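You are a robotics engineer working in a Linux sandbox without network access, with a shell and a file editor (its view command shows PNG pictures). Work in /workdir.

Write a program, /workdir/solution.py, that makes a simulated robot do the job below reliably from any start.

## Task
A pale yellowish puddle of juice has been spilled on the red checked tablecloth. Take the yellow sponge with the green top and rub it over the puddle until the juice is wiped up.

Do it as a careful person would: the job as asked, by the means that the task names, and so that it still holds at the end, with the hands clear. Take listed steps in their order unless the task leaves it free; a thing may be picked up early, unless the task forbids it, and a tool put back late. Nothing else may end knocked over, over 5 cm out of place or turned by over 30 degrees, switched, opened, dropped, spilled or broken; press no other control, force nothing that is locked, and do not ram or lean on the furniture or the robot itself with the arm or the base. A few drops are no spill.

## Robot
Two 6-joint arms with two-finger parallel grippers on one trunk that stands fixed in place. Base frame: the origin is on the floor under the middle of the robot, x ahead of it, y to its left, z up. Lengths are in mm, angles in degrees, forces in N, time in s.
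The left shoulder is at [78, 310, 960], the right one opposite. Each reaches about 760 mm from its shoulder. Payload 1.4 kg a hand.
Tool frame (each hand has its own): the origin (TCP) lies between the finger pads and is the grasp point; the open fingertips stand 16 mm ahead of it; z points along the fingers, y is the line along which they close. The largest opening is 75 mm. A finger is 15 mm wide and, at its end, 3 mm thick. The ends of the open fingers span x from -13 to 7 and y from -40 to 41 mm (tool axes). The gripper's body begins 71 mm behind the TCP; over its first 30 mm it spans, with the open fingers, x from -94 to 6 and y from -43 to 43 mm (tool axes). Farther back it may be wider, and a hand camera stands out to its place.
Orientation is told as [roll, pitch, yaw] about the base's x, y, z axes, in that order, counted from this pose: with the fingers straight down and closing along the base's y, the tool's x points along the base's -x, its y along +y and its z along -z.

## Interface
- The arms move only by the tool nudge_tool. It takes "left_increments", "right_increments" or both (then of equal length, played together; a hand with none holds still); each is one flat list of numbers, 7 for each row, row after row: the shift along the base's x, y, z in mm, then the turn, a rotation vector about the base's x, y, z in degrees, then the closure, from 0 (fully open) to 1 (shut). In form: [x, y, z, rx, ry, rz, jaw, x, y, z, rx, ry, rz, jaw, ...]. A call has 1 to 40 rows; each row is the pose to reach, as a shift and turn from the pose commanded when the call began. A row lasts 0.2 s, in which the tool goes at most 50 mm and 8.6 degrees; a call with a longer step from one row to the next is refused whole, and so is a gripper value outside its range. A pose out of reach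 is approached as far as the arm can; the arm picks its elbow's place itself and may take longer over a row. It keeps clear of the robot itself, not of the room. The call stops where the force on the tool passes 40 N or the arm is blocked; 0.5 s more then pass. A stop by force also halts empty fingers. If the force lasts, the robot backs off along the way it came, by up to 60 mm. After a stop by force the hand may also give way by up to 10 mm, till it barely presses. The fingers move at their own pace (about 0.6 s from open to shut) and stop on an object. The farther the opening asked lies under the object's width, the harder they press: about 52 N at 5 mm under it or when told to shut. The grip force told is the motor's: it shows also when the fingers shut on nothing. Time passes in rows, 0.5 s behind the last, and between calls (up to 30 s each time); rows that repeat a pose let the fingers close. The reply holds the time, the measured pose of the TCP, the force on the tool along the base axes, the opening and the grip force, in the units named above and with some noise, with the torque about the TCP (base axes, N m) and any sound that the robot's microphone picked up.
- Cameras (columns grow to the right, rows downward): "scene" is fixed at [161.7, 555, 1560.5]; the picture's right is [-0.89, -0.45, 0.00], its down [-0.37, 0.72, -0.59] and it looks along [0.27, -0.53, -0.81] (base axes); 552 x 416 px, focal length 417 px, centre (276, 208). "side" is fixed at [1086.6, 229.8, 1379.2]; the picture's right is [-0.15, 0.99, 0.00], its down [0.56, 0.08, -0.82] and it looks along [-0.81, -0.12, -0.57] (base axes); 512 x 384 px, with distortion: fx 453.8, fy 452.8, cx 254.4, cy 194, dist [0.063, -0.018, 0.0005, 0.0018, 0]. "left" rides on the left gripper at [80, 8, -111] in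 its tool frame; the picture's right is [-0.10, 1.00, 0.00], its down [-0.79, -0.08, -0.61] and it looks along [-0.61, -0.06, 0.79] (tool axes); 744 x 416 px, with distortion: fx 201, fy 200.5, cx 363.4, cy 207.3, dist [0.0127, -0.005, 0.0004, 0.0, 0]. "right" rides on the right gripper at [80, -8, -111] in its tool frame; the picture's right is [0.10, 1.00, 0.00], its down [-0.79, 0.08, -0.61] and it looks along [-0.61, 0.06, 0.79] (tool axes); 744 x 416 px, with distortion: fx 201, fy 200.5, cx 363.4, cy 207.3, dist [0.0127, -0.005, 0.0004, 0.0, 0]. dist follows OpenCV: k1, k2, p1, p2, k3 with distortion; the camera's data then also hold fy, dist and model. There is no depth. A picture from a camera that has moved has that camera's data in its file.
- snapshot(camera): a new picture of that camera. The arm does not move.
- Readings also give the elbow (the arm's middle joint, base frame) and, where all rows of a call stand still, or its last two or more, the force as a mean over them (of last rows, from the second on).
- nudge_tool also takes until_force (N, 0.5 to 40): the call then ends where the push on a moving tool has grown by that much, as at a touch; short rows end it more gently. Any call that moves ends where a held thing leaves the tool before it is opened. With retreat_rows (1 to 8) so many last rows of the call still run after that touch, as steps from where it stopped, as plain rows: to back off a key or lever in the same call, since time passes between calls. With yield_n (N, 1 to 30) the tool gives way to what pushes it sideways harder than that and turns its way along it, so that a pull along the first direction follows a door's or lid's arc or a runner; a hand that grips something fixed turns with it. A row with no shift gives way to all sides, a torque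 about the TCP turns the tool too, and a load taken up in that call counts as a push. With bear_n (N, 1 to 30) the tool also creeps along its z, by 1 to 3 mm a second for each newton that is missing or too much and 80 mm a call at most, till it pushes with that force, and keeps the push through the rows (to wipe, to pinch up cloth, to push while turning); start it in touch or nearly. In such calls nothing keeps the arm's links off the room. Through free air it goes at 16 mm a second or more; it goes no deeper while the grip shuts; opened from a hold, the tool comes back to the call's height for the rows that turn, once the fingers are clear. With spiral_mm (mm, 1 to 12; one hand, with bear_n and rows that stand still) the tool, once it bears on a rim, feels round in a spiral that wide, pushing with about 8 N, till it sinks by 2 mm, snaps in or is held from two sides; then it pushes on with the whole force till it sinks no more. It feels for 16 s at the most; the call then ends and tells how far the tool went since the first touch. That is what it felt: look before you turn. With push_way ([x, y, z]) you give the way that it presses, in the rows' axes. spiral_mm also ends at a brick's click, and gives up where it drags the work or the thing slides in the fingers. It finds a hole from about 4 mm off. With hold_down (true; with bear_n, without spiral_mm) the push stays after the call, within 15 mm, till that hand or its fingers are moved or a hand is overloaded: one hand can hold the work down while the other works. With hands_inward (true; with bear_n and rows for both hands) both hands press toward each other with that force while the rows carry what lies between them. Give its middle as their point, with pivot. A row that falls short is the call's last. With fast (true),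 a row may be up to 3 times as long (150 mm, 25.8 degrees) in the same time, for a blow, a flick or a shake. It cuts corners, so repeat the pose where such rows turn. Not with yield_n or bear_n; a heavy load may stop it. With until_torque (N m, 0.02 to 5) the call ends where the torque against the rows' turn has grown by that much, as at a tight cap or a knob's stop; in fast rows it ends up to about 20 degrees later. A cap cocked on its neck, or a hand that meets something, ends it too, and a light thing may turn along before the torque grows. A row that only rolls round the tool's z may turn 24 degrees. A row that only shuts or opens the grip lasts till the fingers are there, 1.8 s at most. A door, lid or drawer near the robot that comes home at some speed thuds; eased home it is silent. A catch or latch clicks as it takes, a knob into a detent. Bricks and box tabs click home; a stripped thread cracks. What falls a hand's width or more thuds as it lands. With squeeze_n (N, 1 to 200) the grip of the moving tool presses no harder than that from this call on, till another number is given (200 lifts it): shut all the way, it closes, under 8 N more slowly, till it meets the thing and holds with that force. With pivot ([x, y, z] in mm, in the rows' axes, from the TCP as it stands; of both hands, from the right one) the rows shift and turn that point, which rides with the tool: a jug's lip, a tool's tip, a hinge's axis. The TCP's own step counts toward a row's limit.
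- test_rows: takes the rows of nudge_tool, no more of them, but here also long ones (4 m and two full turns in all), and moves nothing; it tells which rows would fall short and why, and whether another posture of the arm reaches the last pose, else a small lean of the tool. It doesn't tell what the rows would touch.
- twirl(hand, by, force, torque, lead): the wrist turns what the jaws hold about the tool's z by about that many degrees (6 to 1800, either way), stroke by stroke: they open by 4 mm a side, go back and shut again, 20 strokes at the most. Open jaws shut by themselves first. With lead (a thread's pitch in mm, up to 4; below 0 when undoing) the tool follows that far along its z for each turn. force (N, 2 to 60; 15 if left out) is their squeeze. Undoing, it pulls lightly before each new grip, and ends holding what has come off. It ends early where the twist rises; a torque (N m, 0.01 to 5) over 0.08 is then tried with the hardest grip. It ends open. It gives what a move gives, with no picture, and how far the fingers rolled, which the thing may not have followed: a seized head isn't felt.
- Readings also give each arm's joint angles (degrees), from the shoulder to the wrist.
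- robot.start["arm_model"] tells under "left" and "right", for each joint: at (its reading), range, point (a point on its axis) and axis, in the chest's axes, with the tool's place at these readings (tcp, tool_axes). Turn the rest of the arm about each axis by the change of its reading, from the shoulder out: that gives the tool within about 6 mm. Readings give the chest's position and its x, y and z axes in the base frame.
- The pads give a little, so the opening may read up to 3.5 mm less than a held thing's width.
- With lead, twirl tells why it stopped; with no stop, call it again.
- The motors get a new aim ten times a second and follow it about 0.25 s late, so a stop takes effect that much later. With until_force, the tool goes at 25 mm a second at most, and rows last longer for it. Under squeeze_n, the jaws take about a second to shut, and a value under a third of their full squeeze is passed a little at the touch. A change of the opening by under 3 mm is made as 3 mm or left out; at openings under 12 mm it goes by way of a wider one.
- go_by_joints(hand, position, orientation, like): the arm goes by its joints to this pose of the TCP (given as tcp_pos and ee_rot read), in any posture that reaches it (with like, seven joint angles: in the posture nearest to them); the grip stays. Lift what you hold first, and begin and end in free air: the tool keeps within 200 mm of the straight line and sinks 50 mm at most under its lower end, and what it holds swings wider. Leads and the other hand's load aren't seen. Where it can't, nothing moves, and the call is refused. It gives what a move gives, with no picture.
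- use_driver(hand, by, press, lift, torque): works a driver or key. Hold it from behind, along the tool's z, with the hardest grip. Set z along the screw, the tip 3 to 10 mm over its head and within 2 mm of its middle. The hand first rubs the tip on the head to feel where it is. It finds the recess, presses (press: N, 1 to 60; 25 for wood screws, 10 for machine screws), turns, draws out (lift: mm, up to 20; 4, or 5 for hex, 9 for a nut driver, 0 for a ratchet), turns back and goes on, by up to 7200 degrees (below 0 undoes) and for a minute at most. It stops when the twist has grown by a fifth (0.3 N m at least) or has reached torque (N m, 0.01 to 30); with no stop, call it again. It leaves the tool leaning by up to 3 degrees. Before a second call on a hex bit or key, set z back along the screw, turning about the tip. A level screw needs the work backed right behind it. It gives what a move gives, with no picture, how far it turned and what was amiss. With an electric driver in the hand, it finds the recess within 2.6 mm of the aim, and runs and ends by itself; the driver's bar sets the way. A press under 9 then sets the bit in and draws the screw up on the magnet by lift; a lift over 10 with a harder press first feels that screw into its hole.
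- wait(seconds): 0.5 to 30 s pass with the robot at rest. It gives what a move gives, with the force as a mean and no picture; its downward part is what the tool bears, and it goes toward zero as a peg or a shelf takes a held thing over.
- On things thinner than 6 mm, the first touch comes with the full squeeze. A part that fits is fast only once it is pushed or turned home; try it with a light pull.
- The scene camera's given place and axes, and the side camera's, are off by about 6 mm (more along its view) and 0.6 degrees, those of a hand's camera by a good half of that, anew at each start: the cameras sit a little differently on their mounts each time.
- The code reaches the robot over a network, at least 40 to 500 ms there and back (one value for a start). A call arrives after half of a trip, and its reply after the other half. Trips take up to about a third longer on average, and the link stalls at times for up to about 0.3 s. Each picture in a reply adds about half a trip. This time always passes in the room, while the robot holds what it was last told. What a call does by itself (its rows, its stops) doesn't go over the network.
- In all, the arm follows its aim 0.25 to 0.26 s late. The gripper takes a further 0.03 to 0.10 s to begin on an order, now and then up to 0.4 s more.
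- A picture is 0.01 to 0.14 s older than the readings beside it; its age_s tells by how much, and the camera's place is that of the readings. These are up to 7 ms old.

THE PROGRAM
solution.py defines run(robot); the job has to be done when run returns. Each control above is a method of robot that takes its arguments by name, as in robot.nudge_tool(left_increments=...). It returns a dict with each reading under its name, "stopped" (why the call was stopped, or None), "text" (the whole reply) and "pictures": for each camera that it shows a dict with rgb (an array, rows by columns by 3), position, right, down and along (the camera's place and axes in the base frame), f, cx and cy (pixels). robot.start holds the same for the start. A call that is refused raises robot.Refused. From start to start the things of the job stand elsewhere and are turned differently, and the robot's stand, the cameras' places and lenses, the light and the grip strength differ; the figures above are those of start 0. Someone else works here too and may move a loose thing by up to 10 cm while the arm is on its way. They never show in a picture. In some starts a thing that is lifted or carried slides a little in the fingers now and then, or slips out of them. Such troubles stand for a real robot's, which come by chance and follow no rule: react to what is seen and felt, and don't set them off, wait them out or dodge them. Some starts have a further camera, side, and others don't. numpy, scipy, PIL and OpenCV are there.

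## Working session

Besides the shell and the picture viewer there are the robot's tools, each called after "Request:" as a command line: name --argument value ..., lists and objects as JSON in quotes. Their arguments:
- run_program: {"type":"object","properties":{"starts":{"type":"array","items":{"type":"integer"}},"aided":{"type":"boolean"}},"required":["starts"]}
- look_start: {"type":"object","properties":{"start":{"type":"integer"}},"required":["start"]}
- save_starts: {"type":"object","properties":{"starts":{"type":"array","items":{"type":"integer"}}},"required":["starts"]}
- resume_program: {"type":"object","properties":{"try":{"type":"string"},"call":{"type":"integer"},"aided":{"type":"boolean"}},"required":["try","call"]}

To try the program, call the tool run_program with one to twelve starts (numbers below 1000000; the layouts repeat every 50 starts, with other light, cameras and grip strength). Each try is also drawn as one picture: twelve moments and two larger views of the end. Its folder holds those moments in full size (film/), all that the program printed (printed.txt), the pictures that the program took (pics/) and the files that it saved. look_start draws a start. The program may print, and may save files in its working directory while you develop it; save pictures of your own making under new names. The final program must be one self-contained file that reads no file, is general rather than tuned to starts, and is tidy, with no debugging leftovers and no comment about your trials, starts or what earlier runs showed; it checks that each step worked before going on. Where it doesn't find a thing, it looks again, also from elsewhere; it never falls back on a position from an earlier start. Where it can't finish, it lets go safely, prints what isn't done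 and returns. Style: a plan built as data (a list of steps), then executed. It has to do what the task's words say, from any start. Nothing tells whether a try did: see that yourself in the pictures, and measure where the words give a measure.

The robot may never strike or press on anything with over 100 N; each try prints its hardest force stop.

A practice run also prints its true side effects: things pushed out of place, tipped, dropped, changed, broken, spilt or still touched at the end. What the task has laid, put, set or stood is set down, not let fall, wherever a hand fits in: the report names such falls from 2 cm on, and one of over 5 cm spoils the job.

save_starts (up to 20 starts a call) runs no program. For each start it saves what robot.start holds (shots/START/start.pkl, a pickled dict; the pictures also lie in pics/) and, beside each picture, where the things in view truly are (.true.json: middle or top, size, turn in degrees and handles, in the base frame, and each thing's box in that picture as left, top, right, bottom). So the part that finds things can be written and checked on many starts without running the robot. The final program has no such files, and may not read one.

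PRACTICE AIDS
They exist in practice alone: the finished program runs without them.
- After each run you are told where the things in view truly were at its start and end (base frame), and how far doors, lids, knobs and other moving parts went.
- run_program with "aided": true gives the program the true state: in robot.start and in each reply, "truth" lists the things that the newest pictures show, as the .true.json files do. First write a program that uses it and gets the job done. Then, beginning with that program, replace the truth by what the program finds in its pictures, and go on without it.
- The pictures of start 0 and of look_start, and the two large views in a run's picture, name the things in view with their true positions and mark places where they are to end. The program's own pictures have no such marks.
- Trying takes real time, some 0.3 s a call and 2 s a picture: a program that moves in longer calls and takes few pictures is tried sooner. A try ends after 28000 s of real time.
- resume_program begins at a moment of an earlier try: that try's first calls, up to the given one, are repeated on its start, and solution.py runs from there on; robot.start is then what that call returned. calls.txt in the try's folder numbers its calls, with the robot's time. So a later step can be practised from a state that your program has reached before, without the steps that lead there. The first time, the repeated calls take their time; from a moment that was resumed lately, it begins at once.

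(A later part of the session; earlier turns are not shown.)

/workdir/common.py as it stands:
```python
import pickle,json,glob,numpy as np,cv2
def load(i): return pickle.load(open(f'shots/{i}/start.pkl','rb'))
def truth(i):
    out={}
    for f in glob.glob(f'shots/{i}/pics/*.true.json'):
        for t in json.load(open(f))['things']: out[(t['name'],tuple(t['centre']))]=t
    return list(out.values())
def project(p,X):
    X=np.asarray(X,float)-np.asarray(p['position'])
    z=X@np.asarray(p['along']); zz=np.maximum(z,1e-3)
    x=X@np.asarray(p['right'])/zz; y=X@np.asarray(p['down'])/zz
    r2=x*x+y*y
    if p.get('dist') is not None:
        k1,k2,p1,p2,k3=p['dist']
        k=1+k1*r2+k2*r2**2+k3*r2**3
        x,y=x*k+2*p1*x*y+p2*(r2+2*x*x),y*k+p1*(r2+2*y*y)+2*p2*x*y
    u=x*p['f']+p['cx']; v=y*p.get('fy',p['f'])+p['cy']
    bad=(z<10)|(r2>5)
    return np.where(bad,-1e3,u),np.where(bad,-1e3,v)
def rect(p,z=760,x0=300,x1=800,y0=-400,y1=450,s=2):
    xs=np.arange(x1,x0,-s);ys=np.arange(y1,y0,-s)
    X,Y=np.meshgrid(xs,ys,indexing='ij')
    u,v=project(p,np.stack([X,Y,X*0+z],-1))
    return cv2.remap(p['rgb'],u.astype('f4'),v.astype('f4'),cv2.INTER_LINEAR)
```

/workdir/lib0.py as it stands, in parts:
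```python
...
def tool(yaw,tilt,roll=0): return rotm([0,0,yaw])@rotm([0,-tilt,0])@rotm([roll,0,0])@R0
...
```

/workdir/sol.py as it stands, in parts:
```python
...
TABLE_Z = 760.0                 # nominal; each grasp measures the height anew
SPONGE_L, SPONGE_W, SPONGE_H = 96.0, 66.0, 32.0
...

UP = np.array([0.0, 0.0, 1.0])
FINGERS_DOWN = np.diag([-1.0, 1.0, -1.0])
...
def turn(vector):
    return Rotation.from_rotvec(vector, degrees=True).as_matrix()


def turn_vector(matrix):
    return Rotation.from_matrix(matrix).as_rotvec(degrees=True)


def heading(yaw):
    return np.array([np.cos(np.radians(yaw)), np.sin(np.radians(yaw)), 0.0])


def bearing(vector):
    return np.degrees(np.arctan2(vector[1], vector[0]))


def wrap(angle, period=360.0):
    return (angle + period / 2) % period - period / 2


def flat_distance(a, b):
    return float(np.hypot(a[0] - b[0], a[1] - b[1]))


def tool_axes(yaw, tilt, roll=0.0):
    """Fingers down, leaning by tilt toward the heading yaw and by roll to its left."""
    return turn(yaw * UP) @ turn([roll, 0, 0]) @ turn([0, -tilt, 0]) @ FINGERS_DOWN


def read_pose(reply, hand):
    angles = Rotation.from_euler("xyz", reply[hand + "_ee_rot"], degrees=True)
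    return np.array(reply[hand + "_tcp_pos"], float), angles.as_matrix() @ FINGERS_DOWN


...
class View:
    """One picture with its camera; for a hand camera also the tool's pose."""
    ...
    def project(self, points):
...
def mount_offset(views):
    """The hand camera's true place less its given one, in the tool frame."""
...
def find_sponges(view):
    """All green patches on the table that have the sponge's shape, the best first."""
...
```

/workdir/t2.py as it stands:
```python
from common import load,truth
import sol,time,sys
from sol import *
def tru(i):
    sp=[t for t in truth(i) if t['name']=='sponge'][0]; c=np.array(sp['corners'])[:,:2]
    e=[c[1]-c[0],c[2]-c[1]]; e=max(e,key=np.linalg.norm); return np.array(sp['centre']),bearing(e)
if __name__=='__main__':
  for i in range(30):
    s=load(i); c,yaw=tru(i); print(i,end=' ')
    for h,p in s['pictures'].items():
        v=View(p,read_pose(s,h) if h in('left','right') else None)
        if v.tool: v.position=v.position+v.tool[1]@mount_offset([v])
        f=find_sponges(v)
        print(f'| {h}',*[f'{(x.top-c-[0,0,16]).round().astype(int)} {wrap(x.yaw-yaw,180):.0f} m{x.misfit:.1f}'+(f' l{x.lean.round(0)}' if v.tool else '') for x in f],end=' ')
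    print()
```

View /workdir/m.png

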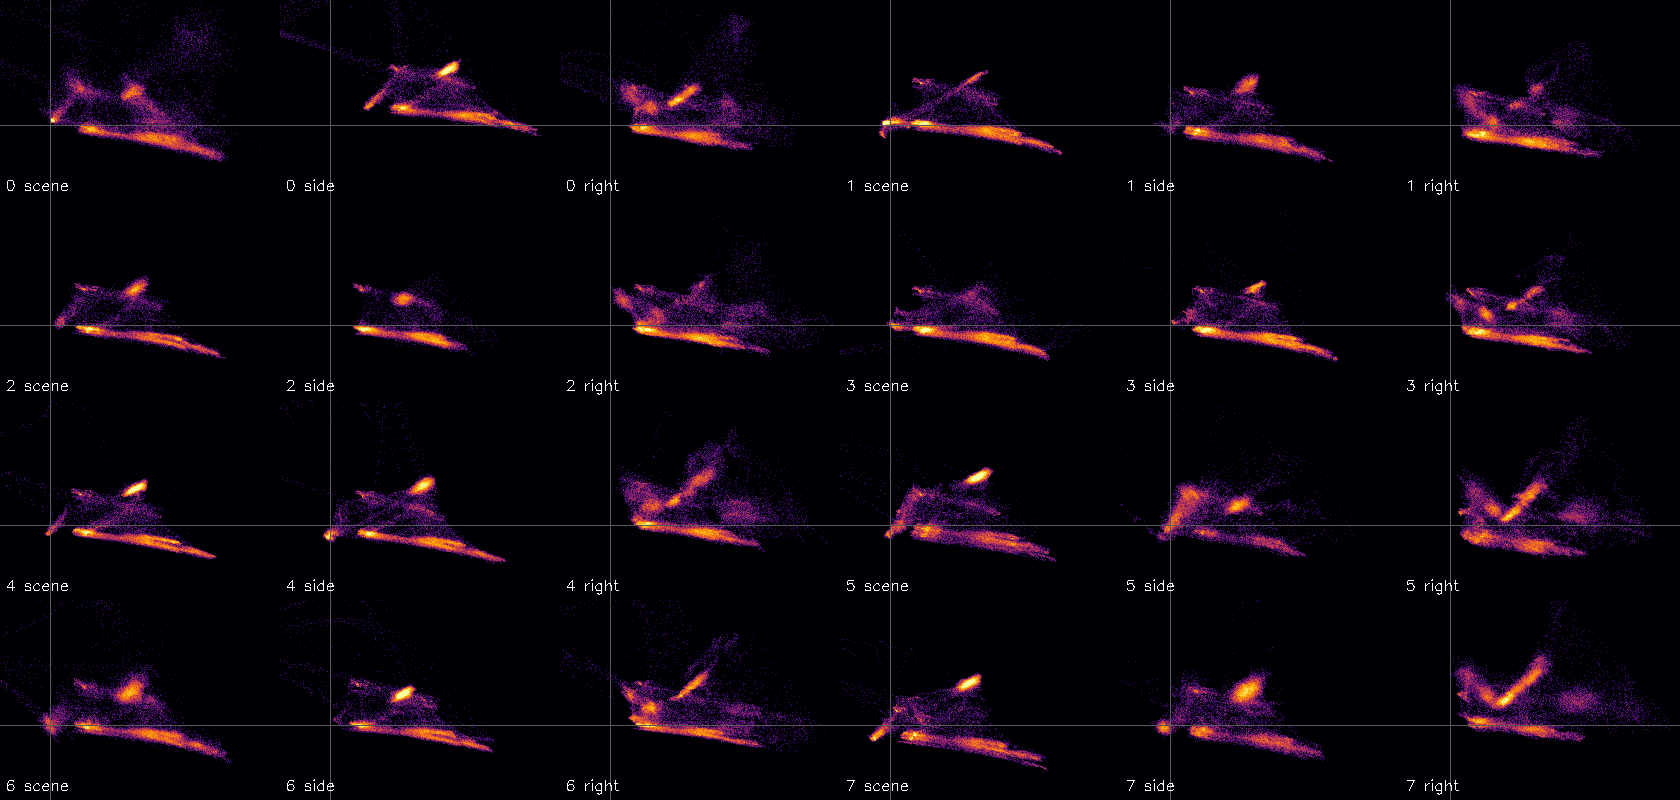

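```bash
cd /workdir; sed -i 's/^SPONGE_L, SPONGE_W, SPONGE_H = .*/SPONGE_L, SPONGE_W, SPONGE_H = 93.0, 63.0, 32.0/' src/a_head.py
cat > src/c_map.py <<'E'

def disc(radius):
    size = 2 * int(round(radius / CELL)) + 1
    return cv2.getStructuringElement(cv2.MORPH_ELLIPSE, (size, size))


def grown(mask, radius):
    return cv2.dilate(mask.astype(np.uint8), disc(radius)) > 0


def shrunk(mask, radius):
    return ~grown(~mask, radius)


def patches(mask):
    labels, count = ndimage.label(mask)
    return [labels == k for k in range(1, count + 1)]


class TableMap:
    """A picture redrawn from above on GRID and sorted into dry cloth, wet cloth and the rest.

    The cloth's greys and reds lie on one line in the plane of log(R/G) and
    log(G/B); juice takes away blue and so lifts a colour off that line.
    """

    def __init__(self, view):
        pixels = view.project(GRID).astype(np.float32)
        drawn = cv2.remap(cv2.GaussianBlur(view.rgb, (0, 0), 0.6), pixels, None, cv2.INTER_LINEAR)
        usable = cv2.remap(view.usable().astype(np.uint8), pixels, None, cv2.INTER_NEAREST) > 0
        rays = GRID - view.position
        steep = -rays[..., 2] > 0.25 * np.linalg.norm(rays, axis=-1)
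        self.seen = shrunk(usable & steep, 4)
        red, green, blue = cv2.split(np.log(cv2.GaussianBlur(drawn, (0, 0), 1.0) + 4))
        self.redness = red - green
        self.tint = self.lift_off_cloth(green - blue)
        plain = self.seen & (np.abs(self.tint) < DRY_TINT) & (self.redness > 0.02)
        self.cloth = plain & grown(shrunk(plain & (self.redness > 0.25), 2), 36)
        things = self.seen & ((self.tint > 0.33) | (self.redness < -0.12))
        self.things = grown(shrunk(things, 2), 2)
        self.wet = self.seen & (self.tint > WET_TINT) & ~grown(self.things, 8)

    def lift_off_cloth(self, yellowness):
        redness = self.redness
        level = yellowness + 0.16 * redness
        reds = self.seen & (redness > 0.42) & (redness < 0.8)
        if reds.sum() < 200:
            return np.ones_like(level)
        tint = level - np.percentile(level[reds], 25)
        x, y = np.moveaxis(GRID[..., :2] - GRID[reds][:, :2].mean(0), -1, 0) / 500
        terms = np.stack([np.ones_like(x), redness, redness ** 2, x, y], -1)
        for limit in (0.05, 0.04, 0.035):
            dry = self.seen & (np.abs(tint) < limit) & (redness > 0.06) & (redness < 0.8)
            a, b = terms[dry], level[dry]
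            stiffness = np.diag([1e-6, 2e-4, 2e-4, 2e-3, 2e-3]) * (len(a) + 1)
            tint = level - terms @ np.linalg.solve(a.T @ a + stiffness, a.T @ b)
        return tint

    def puddles(self):
        """Broad wet patches with cloth round them and its checks showing through, as (score, mask)."""
        found = []
        for patch in patches(grown(shrunk(self.wet, 10), 10)):
            area = patch.sum() * CELL ** 2
            if not 1500 < area < 25000:
                continue
            ring = grown(patch, 24) & ~grown(patch, 8) & self.seen
            low, high = np.percentile(self.redness[patch], [10, 90])
            if ring.any() and self.cloth[ring].mean() > 0.6 and high > 0.25 and high - low > 0.15:
                found.append((area * self.cloth[ring].mean(), patch))
        return found

E
python3 - <<'E'
p='src/a_head.py'; s=open(p).read()
s=s.replace("UP = np.array([0.0, 0.0, 1.0])","""DRY_TINT, WET_TINT = 0.05, 0.06
CELL = 2.0                      # the table is mapped in cells of this size
GRID = np.stack(np.meshgrid(np.arange(260, 840, CELL), np.arange(-480, 560, CELL), [TABLE_Z],
                            indexing="ij"), -1)[:, :, 0]

UP = np.array([0.0, 0.0, 1.0])""")
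open(p,'w').write(s)
E
cat src/[a-c]_*.py > sol.py
cat > t4.py <<'E'
from t2 import *
def draw(m,pud=()):
    o=np.zeros(m.tint.shape+(3,),'u1'); o[m.seen]=70; o[m.cloth]=(120,120,200); o[m.wet]=(0,160,160); o[m.things]=(0,120,0)
    for sc,p in pud: o[p]=(0,255,255)
    return o[::-1,::-1].copy()
if __name__=='__main__':
  T=[]
  for i in range(30):
    s=load(i); print(i,end=' ')
    for h,p in s['pictures'].items():
        v=View(p,read_pose(s,h) if h in('left','right') else None)
        if v.tool: v.position=v.position+v.tool[1]@mount_offset([v])
        t=time.time(); m=TableMap(v); P=m.puddles()
        print('|',h,*[f'{GRID[p][:,:2].mean(0).round()} {sc:.0f}' for sc,p in P],end=' ')
        o=cv2.resize(draw(m,P),None,fx=.42,fy=.42,interpolation=cv2.INTER_AREA); cv2.putText(o,f'{i} {h}',(2,12),0,.4,(255,255,255)); T.append(o)
    print(round(time.time()-t,2))
  cv2.imwrite('m.png',np.vstack([np.hstack(T[k:k+8]) for k in range(0,len(T),8)]))
E
python3 t4.py
```

```text
0 | scene [ 540. -162.] 9802 | right [ 528. -172.] 5569 | left [ 549. -132.] 7430 | side [ 544. -148.] 8501 0.06
1 | scene [511. -92.] 8732 | right [ 478. -104.] 6504 | left [ 509. -115.] 9683 | side [478. -96.] 6876 0.06
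2 | scene [ 482. -140.] 6395 | right [ 487. -118.] 6912 | left [ 494. -161.] 9192 | side [ 492. -131.] 4924 0.07
3 | scene [ 480. -103.] 8740 | right [ 503. -102.] 8448 | left [547. -92.] 8960 [ 775. -459.] 1303 | side [485. -91.] 6055 0.06
4 | scene [533. -43.] 7710 | right [545. -40.] 4520 | left [521. -43.] 4396 | side [551. -48.] 9561 0.07
5 | scene [589. -94.] 8744 | right [ 565. -124.] 1562 | left [698. 542.] 1547 | side [ 600. -101.] 7193 0.06
6 | scene [546. -50.] 9991 | right [515. -66.] 6685 | left | side [548. -60.] 7231 0.07
7 | scene [ 578. -152.] 7217 | right | left | side [ 600. -151.] 9096 [731. 154.] 1071 0.08
8 | scene [ 508. -156.] 8504 | right [ 480. -150.] 7040 | left [ 492. -179.] 9064 [649. 496.] 1447 | side [ 498. -152.] 7702 0.07
9 | scene [491. 224.] 1493 [ 545. -157.] 8764 | right [ 530. -136.] 7916 | left [501. -66.] 6108 [ 804. -188.] 6142 | side [ 535. -146.] 7748 [808. 242.] 1611 0.09
10 | scene [541. -83.] 5652 | right [ 512. -118.] 5513 | left [518. -98.] 7888 | side [ 539. -105.] 8944 0.08
11 | scene [500. -55.] 9798 | right [488. -68.] 5448 | left | side [498. -50.] 9196 [ 816. -181.] 2920 0.08
12 | scene [545. -48.] 6776 | right | left [492. -39.] 4528 | side [546. -65.] 7646 [692. 267.] 2837 0.09
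13 | scene [ 542. -105.] 8572 | right [542. -93.] 4341 | left [ 554. -127.] 7524 | side [ 542. -101.] 8704 0.07
14 | scene [ 590. -106.] 3914 | right [396. 270.] 1920 | left | side [598. -94.] 8764 0.07
15 | scene [ 494. -107.] 8359 | right [ 486. -115.] 6036 [622. 211.] 1652 | left [464. -58.] 7112 [ 789. -203.] 7433 | side [ 491. -109.] 8864 0.07
16 | scene [ 535. -156.] 5226 | right [ 516. -156.] 4201 | left [ 553. -206.] 1543 | side [ 549. -160.] 8812 0.08
17 | scene [ 488. -101.] 9060 | right [482. -91.] 6863 | left [456. -60.] 7148 [ 787. -220.] 6988 | side [485. -95.] 8364 0.09
18 | scene [533. -91.] 8888 | right [ 534. -101.] 5494 | left [ 561. -102.] 8684 [ 734. -131.] 1977 | side [ 544. -105.] 8828 0.09
19 | scene [502. -96.] 7587 | right [506. -85.] 7088 | left [504. -46.] 5832 [ 815. -138.] 5174 | side [485. -98.] 8420 0.1
20 | scene [540. -52.] 8668 | right [513. -52.] 3669 | left [490. -25.] 6145 | side [539. -38.] 7228 0.09
21 | scene [542. -62.] 8776 | right [523. -77.] 2577 | left [ 697. -111.] 3288 | side [539. -42.] 6216 0.08
22 | scene [ 546. -101.] 8824 | right [545. -69.] 6173 | left [482. -79.] 6888 | side [ 540. -106.] 7122 0.08
23 | scene [595. -43.] 6019 | right | left | side [588. -49.] 8688 [719. 249.] 1010 0.1
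24 | scene [566. -52.] 8080 | right | left [609. -68.] 9196 [ 818. -461.] 1731 | side [589. -53.] 7332 0.05
25 | scene [601. -95.] 8512 | right [ 571. -117.] 1144 | left [557. -93.] 7308 [ 731. -440.] 2678 | side [ 586. -101.] 7528 0.06
26 | scene [523. -49.] 5047 | right [560. -32.] 4803 | left | side [543. -48.] 8732 0.07
27 | scene [ 593. -163.] 9723 | right | left [ 678. -169.] 9323 | side [ 598. -147.] 9761 0.07
28 | scene [582. -54.] 8644 | right | left | side [596. -58.] 8784 0.06
29 | scene [ 540. -110.] 9144 | right [ 500. -110.] 3734 [817. 530.] 2320 | left [ 559. -155.] 11244 | side [ 538. -107.] 8896 0.07
```

View /workdir/m.png

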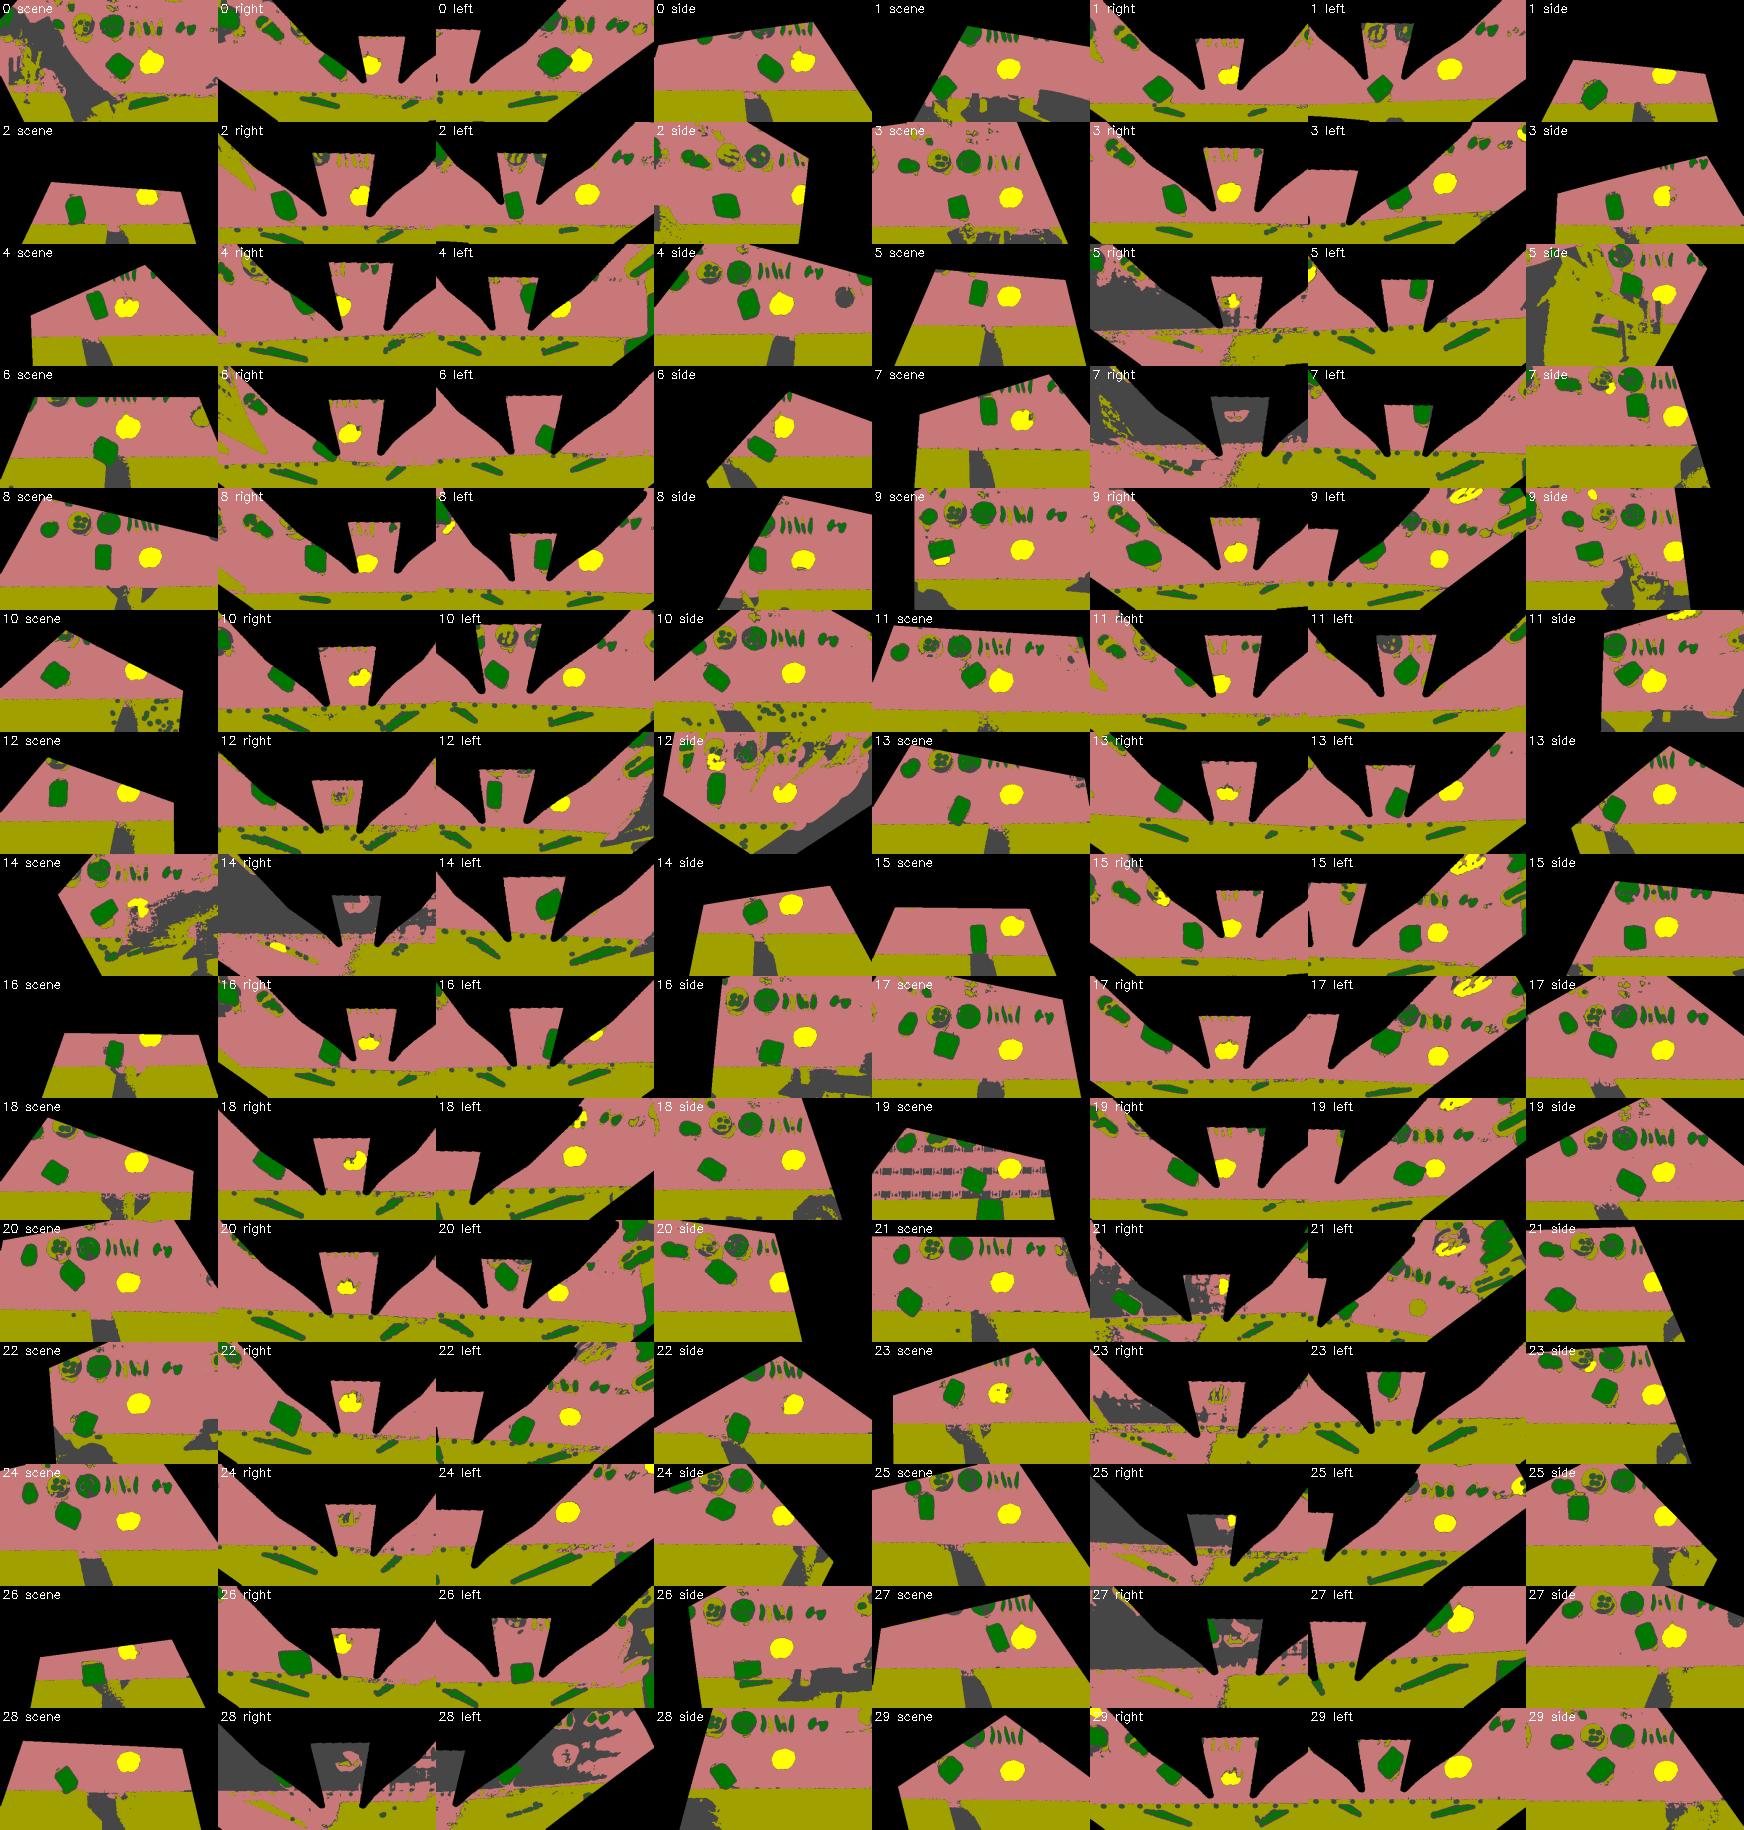

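```bash
cd /workdir; python3 - <<'E'
p='src/a_head.py'; s=open(p).read()
s=s.replace("""    return Rotation.from_rotvec(vector, degrees=True).as_matrix()""","""    return cv2.Rodrigues(np.radians(np.asarray(vector, float)))[0]""")
s=s.replace("""DRY_TINT, WET_TINT""","""OPENING = 75.0
TIP_LENGTH = 16.0               # from the TCP to the fingertips
TIP_CLEARANCE = 7.0             # from the fingertips to the table in a grasp
GRIP_WIDTH = 36.0               # the foam is pinched to this width
HOVER = 38.0                    # height over the grasp of the last look
CARRY = 50.0                    # height over the table of a carried sponge
PARK = {"left": np.array([300.0, 400.0, 960.0]), "right": np.array([300.0, -400.0, 960.0])}

DRY_TINT, WET_TINT""",1)
open(p,'w').write(s)
p='src/c_map.py'; s=open(p).read()
s=s.replace("""        reds = self.seen & (redness > 0.42) & (redness < 0.8)
""","""        reds = self.seen & (redness > 0.2) & (redness < 0.8)
""").replace("np.percentile(level[reds], 25)","np.percentile(level[reds], 6) - 0.015").replace("(0.05, 0.04, 0.035)","(0.045, 0.04, 0.035, 0.035)")
s=s.replace("(self.redness > 0.02)","(self.redness > -0.04)")
open(p,'w').write(s)
E
cat > src/d_rig.py <<'E'

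# ------------------------------------------------------------------- robot

class Setback(Exception):
    """A step did not work; the job is looked at and planned again."""


class Arm:
    """Kinematics of one arm, to tell which poses it reaches with room to spare."""

    def __init__(self, start, hand):
        model = start["arm_model"][hand]
        chest, origin = np.array(start["chest axes"], float), np.array(start["chest position"], float)
        real = np.linalg.norm(model["axis"], axis=1) > 0.5
        self.angles = np.array(model["at"], float)[real]
        self.low, self.high = (np.array(model["range"], float)[real] + [6, -6]).T
        self.low[2] = LEAST_ELBOW_BEND
        self.points = np.array(model["point"], float)[real] @ chest + origin
        self.axes = np.array(model["axis"], float)[real] @ chest
        self.tool = np.array(model["tcp"]) @ chest + origin, (np.array(model["tool_axes"]) @ chest).T

    def forward(self, angles):
        rotation, shift, points, axes = np.eye(3), np.zeros(3), [], []
        for change, point, axis in zip(angles - self.angles, self.points, self.axes):
            points.append(rotation @ point + shift)
            axes.append(rotation @ axis)
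            rotation = rotation @ turn(axis * change)
            shift = points[-1] - rotation @ point
        return rotation @ self.tool[0] + shift, rotation @ self.tool[1], np.array(points), np.array(axes)

    def outward(self, point):
        return bearing(point - self.points[0])

    def reaches(self, position, tool):
        angles = self.angles.clip(self.low, self.high)
        angles[0] += self.axes[0, 2] * wrap(self.outward(position) - self.outward(self.points[3]))
        for _ in range(25):
            here, axes_here, points, axes = self.forward(angles)
            error = np.r_[position - here, 3.5 * turn_vector(tool @ axes_here.T)]
            if np.linalg.norm(error) < 1:
                return True
            jacobian = np.vstack([np.radians(np.cross(axes, here - points).T), 3.5 * axes.T])
            step = jacobian.T @ np.linalg.solve(jacobian @ jacobian.T + 0.02 * np.eye(6), error)
            angles = (angles + step * min(1, 25 / np.abs(step).max())).clip(self.low, self.high)
        return False


class Rig:
    """The robot's moves and cameras, with its latest readings."""

    def __init__(self, robot):
        self.robot = robot
        self.readings = robot.start
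        self.arms = {hand: Arm(robot.start, hand) for hand in PARK}
        self.opening = {hand: OPENING for hand in PARK}
        pictures = robot.start["pictures"]
        self.fixed_cameras = [name for name in pictures if name not in PARK]
        self.finger_views = {hand: [View(pictures[hand], self.pose(hand))] for hand in PARK}
        self.mounts = {hand: views[0] for hand, views in self.finger_views.items()}
        self.offsets = {hand: mount_offset(views) for hand, views in self.finger_views.items()}

    def pose(self, hand):
        return read_pose(self.readings, hand)

    def look(self, camera, calibrate=False):
        picture = self.robot.snapshot(camera=camera)["pictures"][camera]
        if camera not in PARK:
            return View(picture)
        first, view = self.mounts[camera], View(picture)
        motion = turn(turn_vector(view.axes.T @ first.axes))
        view.tool = view.position + motion @ (first.tool[0] - first.position), motion @ first.tool[1]
        if calibrate:
            self.finger_views[camera] = self.finger_views[camera][-2:] + [View(picture, view.tool)]
            self.offsets[camera] = mount_offset(self.finger_views[camera])
        view.position = view.position + view.tool[1] @ self.offsets[camera]
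        return view

    def play(self, hand, legs, step):
        """Go through legs, each a shift and a turn from the pose commanded now, step mm a row."""
        rows, last = [], np.zeros(6)
        for leg in np.array(legs, float):
            length, angle = np.linalg.norm((leg - last).reshape(2, 3), axis=1)
            count = int(np.ceil(max(length / step, angle / 6, 1)))
            rows.extend(np.linspace(last, leg, count + 1)[1:])
            last = leg
        done = np.zeros(6)
        for first in range(0, len(rows), 40):
            part = rows[first:first + 40]
            closure = 1 - self.opening[hand] / OPENING
            flat = [float(value) for row in part for value in
                    (*(row[:3] - done[:3]), *turn_vector(turn(row[3:]) @ turn(done[3:]).T), closure)]
            self.readings = self.robot.nudge_tool(**{hand + "_increments": flat})
            if self.readings["stopped"]:
                raise Setback(f"the {hand} arm {self.readings['stopped']}")
            done = part[-1]

    def shift(self, hand, vector, step=12):
        self.play(hand, [[*vector, 0, 0, 0]], step)

    def move(self, hand, position, tool=None, step=25):
        """Go to a pose by the readings; the turn leads through the tool's middle yaw."""
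        here, axes = self.pose(hand)
        tool = axes if tool is None else tool
        legs = [[*(position - here), *turn_vector(tool @ axes.T)]]
        start, end = (wrap(bearing(np.cross(a[:, 1], UP))) for a in (axes, tool))
        if abs(end - start) > 120:
            self.move(hand, (here + position) / 2, tool_axes((start + end) / 2, 15), step)
            self.move(hand, position, tool, step)
        else:
            self.play(hand, legs, step)

    def set_opening(self, hand, width):
        """Move the fingers slowly, so that the foam settles between them."""
        widths = np.linspace(self.opening[hand], width, 6)[[1, 2, 3, 4, 5, 5]]
        flat = [float(value) for w in widths for value in (0, 0, 0, 0, 0, 0, 1 - w / OPENING)]
        self.opening[hand] = width
        self.readings = self.robot.nudge_tool(**{hand + "_increments": flat})

    def rise_to(self, hand, z):
        lack = z - self.pose(hand)[0][2]
        if lack > 5:
            self.shift(hand, (lack + 12) * UP, step=15)

    def park(self, hand):
        if np.linalg.norm(self.pose(hand)[0] - PARK[hand]) > 40:
            self.rise_to(hand, TABLE_Z + 85)
            self.move(hand, PARK[hand], FINGERS_DOWN, step=35)


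# ------------------------------------------------------------------ grasps

# yaw, tilt, roll: the tool's attitude; back: how far behind the sponge's middle it is held
Grasp = namedtuple("Grasp", "hand yaw tilt roll back")


def grasp_pose(grasp, top):
    """The tool's pose for a grasp of the sponge whose green face has its middle at top."""
    tool = tool_axes(grasp.yaw, grasp.tilt, grasp.roll)
    height = TIP_CLEARANCE + TIP_LENGTH + 30 * abs(np.sin(np.radians(grasp.roll)))
    ahead = 8 * tool[:, 2] * [1, 1, 0]
    return top + (height - SPONGE_H) * UP - grasp.back * heading(grasp.yaw) - ahead, tool


def grasp_cost(grasp):
    return (grasp.roll / 5) ** 2 + (grasp.back / 9) ** 2 + ((grasp.tilt - 15) / 18) ** 2


def can_grasp(arm, grasp, top):
    position, tool = grasp_pose(grasp, top)
    return (abs(wrap(grasp.yaw - arm.outward(top))) < 112
            and arm.reaches(position + HOVER * UP, tool) and arm.reaches(position, tool))


def best_grasp(rig, hand, top, yaw, tilts=(0, 10, 20, 25, 30, 35, 40), rolls=(0, 4, 8, 12, 16),
               backs=(0, 8, 16)):
    """The most level and central grasp that the hand reaches, or None."""
    arm = rig.arms[hand]
    options = []
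    for way in (yaw, yaw + 180):
        aside = wrap(arm.outward(top) - way)
        options += [Grasp(hand, wrap(way), tilt, roll * np.sign(aside), back)
                    for tilt in tilts for roll in rolls for back in backs if abs(aside) < 112]
    options.sort(key=lambda g: grasp_cost(g) + abs(wrap(arm.outward(top) - g.yaw)) / 200)
    return next((grasp for grasp in options if can_grasp(arm, grasp, top)), None)

E
sed -i 's/^PARK = /LEAST_ELBOW_BEND = 30.0\nPARK = /' src/a_head.py
cat src/[a-d]_*.py > sol.py
cat > t5.py <<'E'
from t2 import *
class FR: pass
for i in range(30):
    r=FR(); r.start=load(i); rig=Rig(r); c,yaw=tru(i); top=c+[0,0,16]; t=time.time()
    print(i,c[:2],round(wrap(yaw,180)),*[(lambda g: g and f'{h} yaw {g.yaw:.0f} t{g.tilt} r{g.roll} b{g.back}')(best_grasp(rig,h,top,yaw)) for h in PARK],round(time.time()-t,1),sep=' | ')
a=rig.arms['right']
for t in (0,10,20,25,30,35,40):
    print(t,max(d for d in range(400,700,5) if a.reaches(np.array([60,-300,783])+d*heading(20),tool_axes(20,t))),max(d for d in range(400,700,5) if a.reaches(np.array([60,-300,833])+d*heading(20),tool_axes(20,t))),min(d for d in range(200,700,5) if a.reaches(np.array([60,-300,783])+d*heading(20),tool_axes(20,t))))
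E
python3 t5.py; python3 t4.py | cut -c1-200 | grep -nE 'right \||left \|'
```

```text
0 | [524.  10.] | 55 | left yaw 55 t10 r-8.0 b0 | right yaw 55 t20 r-0.0 b0 | 0.5
1 | [409. 221.] | -49 | left yaw -49 t10 r0.0 b0 | None | 2.0
2 | [435. 190.] | 13 | left yaw 13 t10 r-0.0 b0 | right yaw 13 t40 r0.0 b0 | 0.3
3 | [448. 139.] | 12 | left yaw 12 t10 r-0.0 b0 | right yaw 12 t30 r0.0 b0 | 0.0
4 | [565.  98.] | 18 | left yaw 18 t20 r-0.0 b0 | right yaw 18 t40 r0.0 b0 | 0.3
5 | [619.  44.] | -10 | left yaw -10 t35 r-0.0 b0 | right yaw -10 t40 r12.0 b8 | 1.3
6 | [453.  57.] | 61 | left yaw -119 t10 r0.0 b0 | right yaw 61 t20 r-0.0 b0 | 0.0
7 | [642.  13.] | 4 | left yaw 4 t40 r-8.0 b0 | right yaw 4 t40 r8.0 b8 | 1.1
8 | [502.  71.] | -1 | left yaw -1 t10 r-0.0 b0 | right yaw -1 t30 r0.0 b0 | 0.0
9 | [544. 246.] | -77 | left yaw -77 t10 r0.0 b0 | None | 1.1
10 | [529. 271.] | 55 | left yaw 55 t10 r-0.0 b0 | None | 1.4
11 | [531.  77.] | -51 | left yaw -51 t20 r0.0 b0 | None | 2.3
12 | [547. 277.] | -1 | left yaw -1 t10 r-0.0 b0 | None | 1.0
13 | [483. 146.] | -27 | left yaw -27 t10 r0.0 b0 | right yaw -27 t40 r16.0 b0 | 2.2
14 | [565.  71.] | -59 | left yaw -59 t20 r0.0 b0 | None | 2.3
15 | [447.  61.] | 3 | left yaw 3 t10 r-0.0 b0 | right yaw 3 t20 r0.0 b0 | 0.0
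16 | [471.  23.] | -13 | left yaw -13 t10 r-0.0 b0 | right yaw -13 t20 r0.0 b0 | 0.0
17 | [532. 196.] | 74 | left yaw 74 t10 r-0.0 b0 | None | 1.1
18 | [501. 273.] | 57 | left yaw 57 t10 r-0.0 b0 | None | 0.9
19 | [457.  66.] | 63 | left yaw -117 t10 r0.0 b0 | right yaw 63 t20 r-0.0 b0 | 0.0
20 | [589. 217.] | 48 | left yaw 48 t20 r-0.0 b0 | None | 0.7
21 | [461. 384.] | 55 | left yaw 55 t10 r-0.0 b0 | None | 1.2
22 | [445. 164.] | -24 | left yaw -24 t10 r0.0 b0 | right yaw -24 t25 r16.0 b0 | 1.9
23 | [608. 171.] | -27 | left yaw -27 t20 r0.0 b0 | None | 1.2
24 | [629. 237.] | 65 | left yaw 65 t40 r-4.0 b0 | None | 1.6
25 | [635. 302.] | 1 | left yaw 1 t25 r-0.0 b0 | None | 1.3
26 | [436. 122.] | -83 | left yaw -83 t10 r0.0 b0 | right yaw 97 t30 r-0.0 b0 | 0.0
27 | [608. -22.] | 21 | left yaw 21 t40 r-12.0 b0 | right yaw 21 t35 r0.0 b0 | 0.5
28 | [515. 243.] | 34 | left yaw 34 t10 r-0.0 b0 | None | 0.6
29 | [554. 194.] | -42 | left yaw -42 t10 r0.0 b0 | None | 1.2
0 480 475 200
10 525 515 200
20 565 555 200
25 585 580 200
30 610 600 200
35 630 625 225
40 650 640 250
7:6 | scene [546. -50.] 9991 | right [515. -66.] 6685 | left | side [548. -60.] 7289 0.04
8:7 | scene [ 578. -152.] 7217 | right [ 620. -137.] 7880 | left | side [ 600. -151.] 9096 [731. 154.] 1242 0.05
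12:11 | scene [500. -55.] 9789 | right [488. -68.] 5448 | left | side [498. -50.] 9200 [ 816. -181.] 2939 0.05
13:12 | scene [545. -48.] 6776 | right | left [492. -39.] 4528 | side [546. -65.] 7642 [693. 267.] 2812 0.06
15:14 | scene [ 590. -106.] 4756 | right [585. -87.] 2436 | left | side [598. -94.] 8764 0.04
24:23 | scene [595. -43.] 6019 | right [568. -40.] 2733 | left | side [588. -49.] 8688 [719. 249.] 1169 0.05
25:24 | scene [566. -52.] 8080 | right | left [609. -68.] 9196 [ 818. -461.] 1731 | side [589. -53.] 7332 0.04
27:26 | scene [523. -49.] 5047 | right [560. -32.] 4807 | left | side [543. -48.] 8732 0.05
29:28 | scene [582. -54.] 8644 | right | left [614. -55.] 8408 | side [596. -58.] 8784 0.05
```

```bash
cd /workdir; cat > e4.py <<'E'
import pickle
def run(robot):
    rig=Rig(robot)
    tr=[t for t in robot.start['truth'] if t['name']=='sponge'][0]['centre']
    sp=find_sponges(rig.look('scene'))[0]
    gs=[g for g in (best_grasp(rig,h,sp.top,sp.yaw) for h in PARK) if g]
    g=min(gs,key=grasp_cost); h=g.hand; print(g,tr)
    rig.park('left' if h=='right' else 'right')
    top=np.array([*sp.top[:2],792.])
    p,R=grasp_pose(g,top)
    rig.move(h,p+45*UP-60*R[:,2],R)
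    V=[]
    def look(tag):
        v=rig.look(h,calibrate=True); V.append(v.__dict__)
        s=min(find_sponges(v),key=lambda s:flat_distance(s.top,top))
        print(tag,rig.pose(h)[0],'top',s.top.round(1),round(s.yaw,1),s.lean.round(1),round(s.misfit,2),rig.offsets[h].round(1)); return s
    s=look('hi')
    for k,hh in enumerate((55,HOVER,HOVER)):
        g=g._replace(yaw=g.yaw+wrap(s.yaw-g.yaw,180))
        p,R=grasp_pose(g,s.top); rig.move(h,p+hh*UP,R,step=12); s=look(f'lo{k}')
    p,R=grasp_pose(g,s.top)
    rig.move(h,p+10*UP,step=8); rig.move(h,p,step=8); print('aim',p.round(1),'at',rig.pose(h)[0]); look('at')
    for k in range(3):
        rig.shift(h,-8*UP,step=4); print('down',rig.pose(h)[0],rig.readings[h+'_wrist_force'])
    print('table by sight',round(s.top[2]-32,1),'by touch',round(min(rig.pose(h)[0][2]+(rig.pose(h)[1]@[5,y,16])[2] for y in(-39,39)),1))
    pickle.dump(V,open('views.pkl','wb'))
    rig.shift(h,80*UP)
E
cat sol.py e4.py > solution.py
```

```text
(no output)
```

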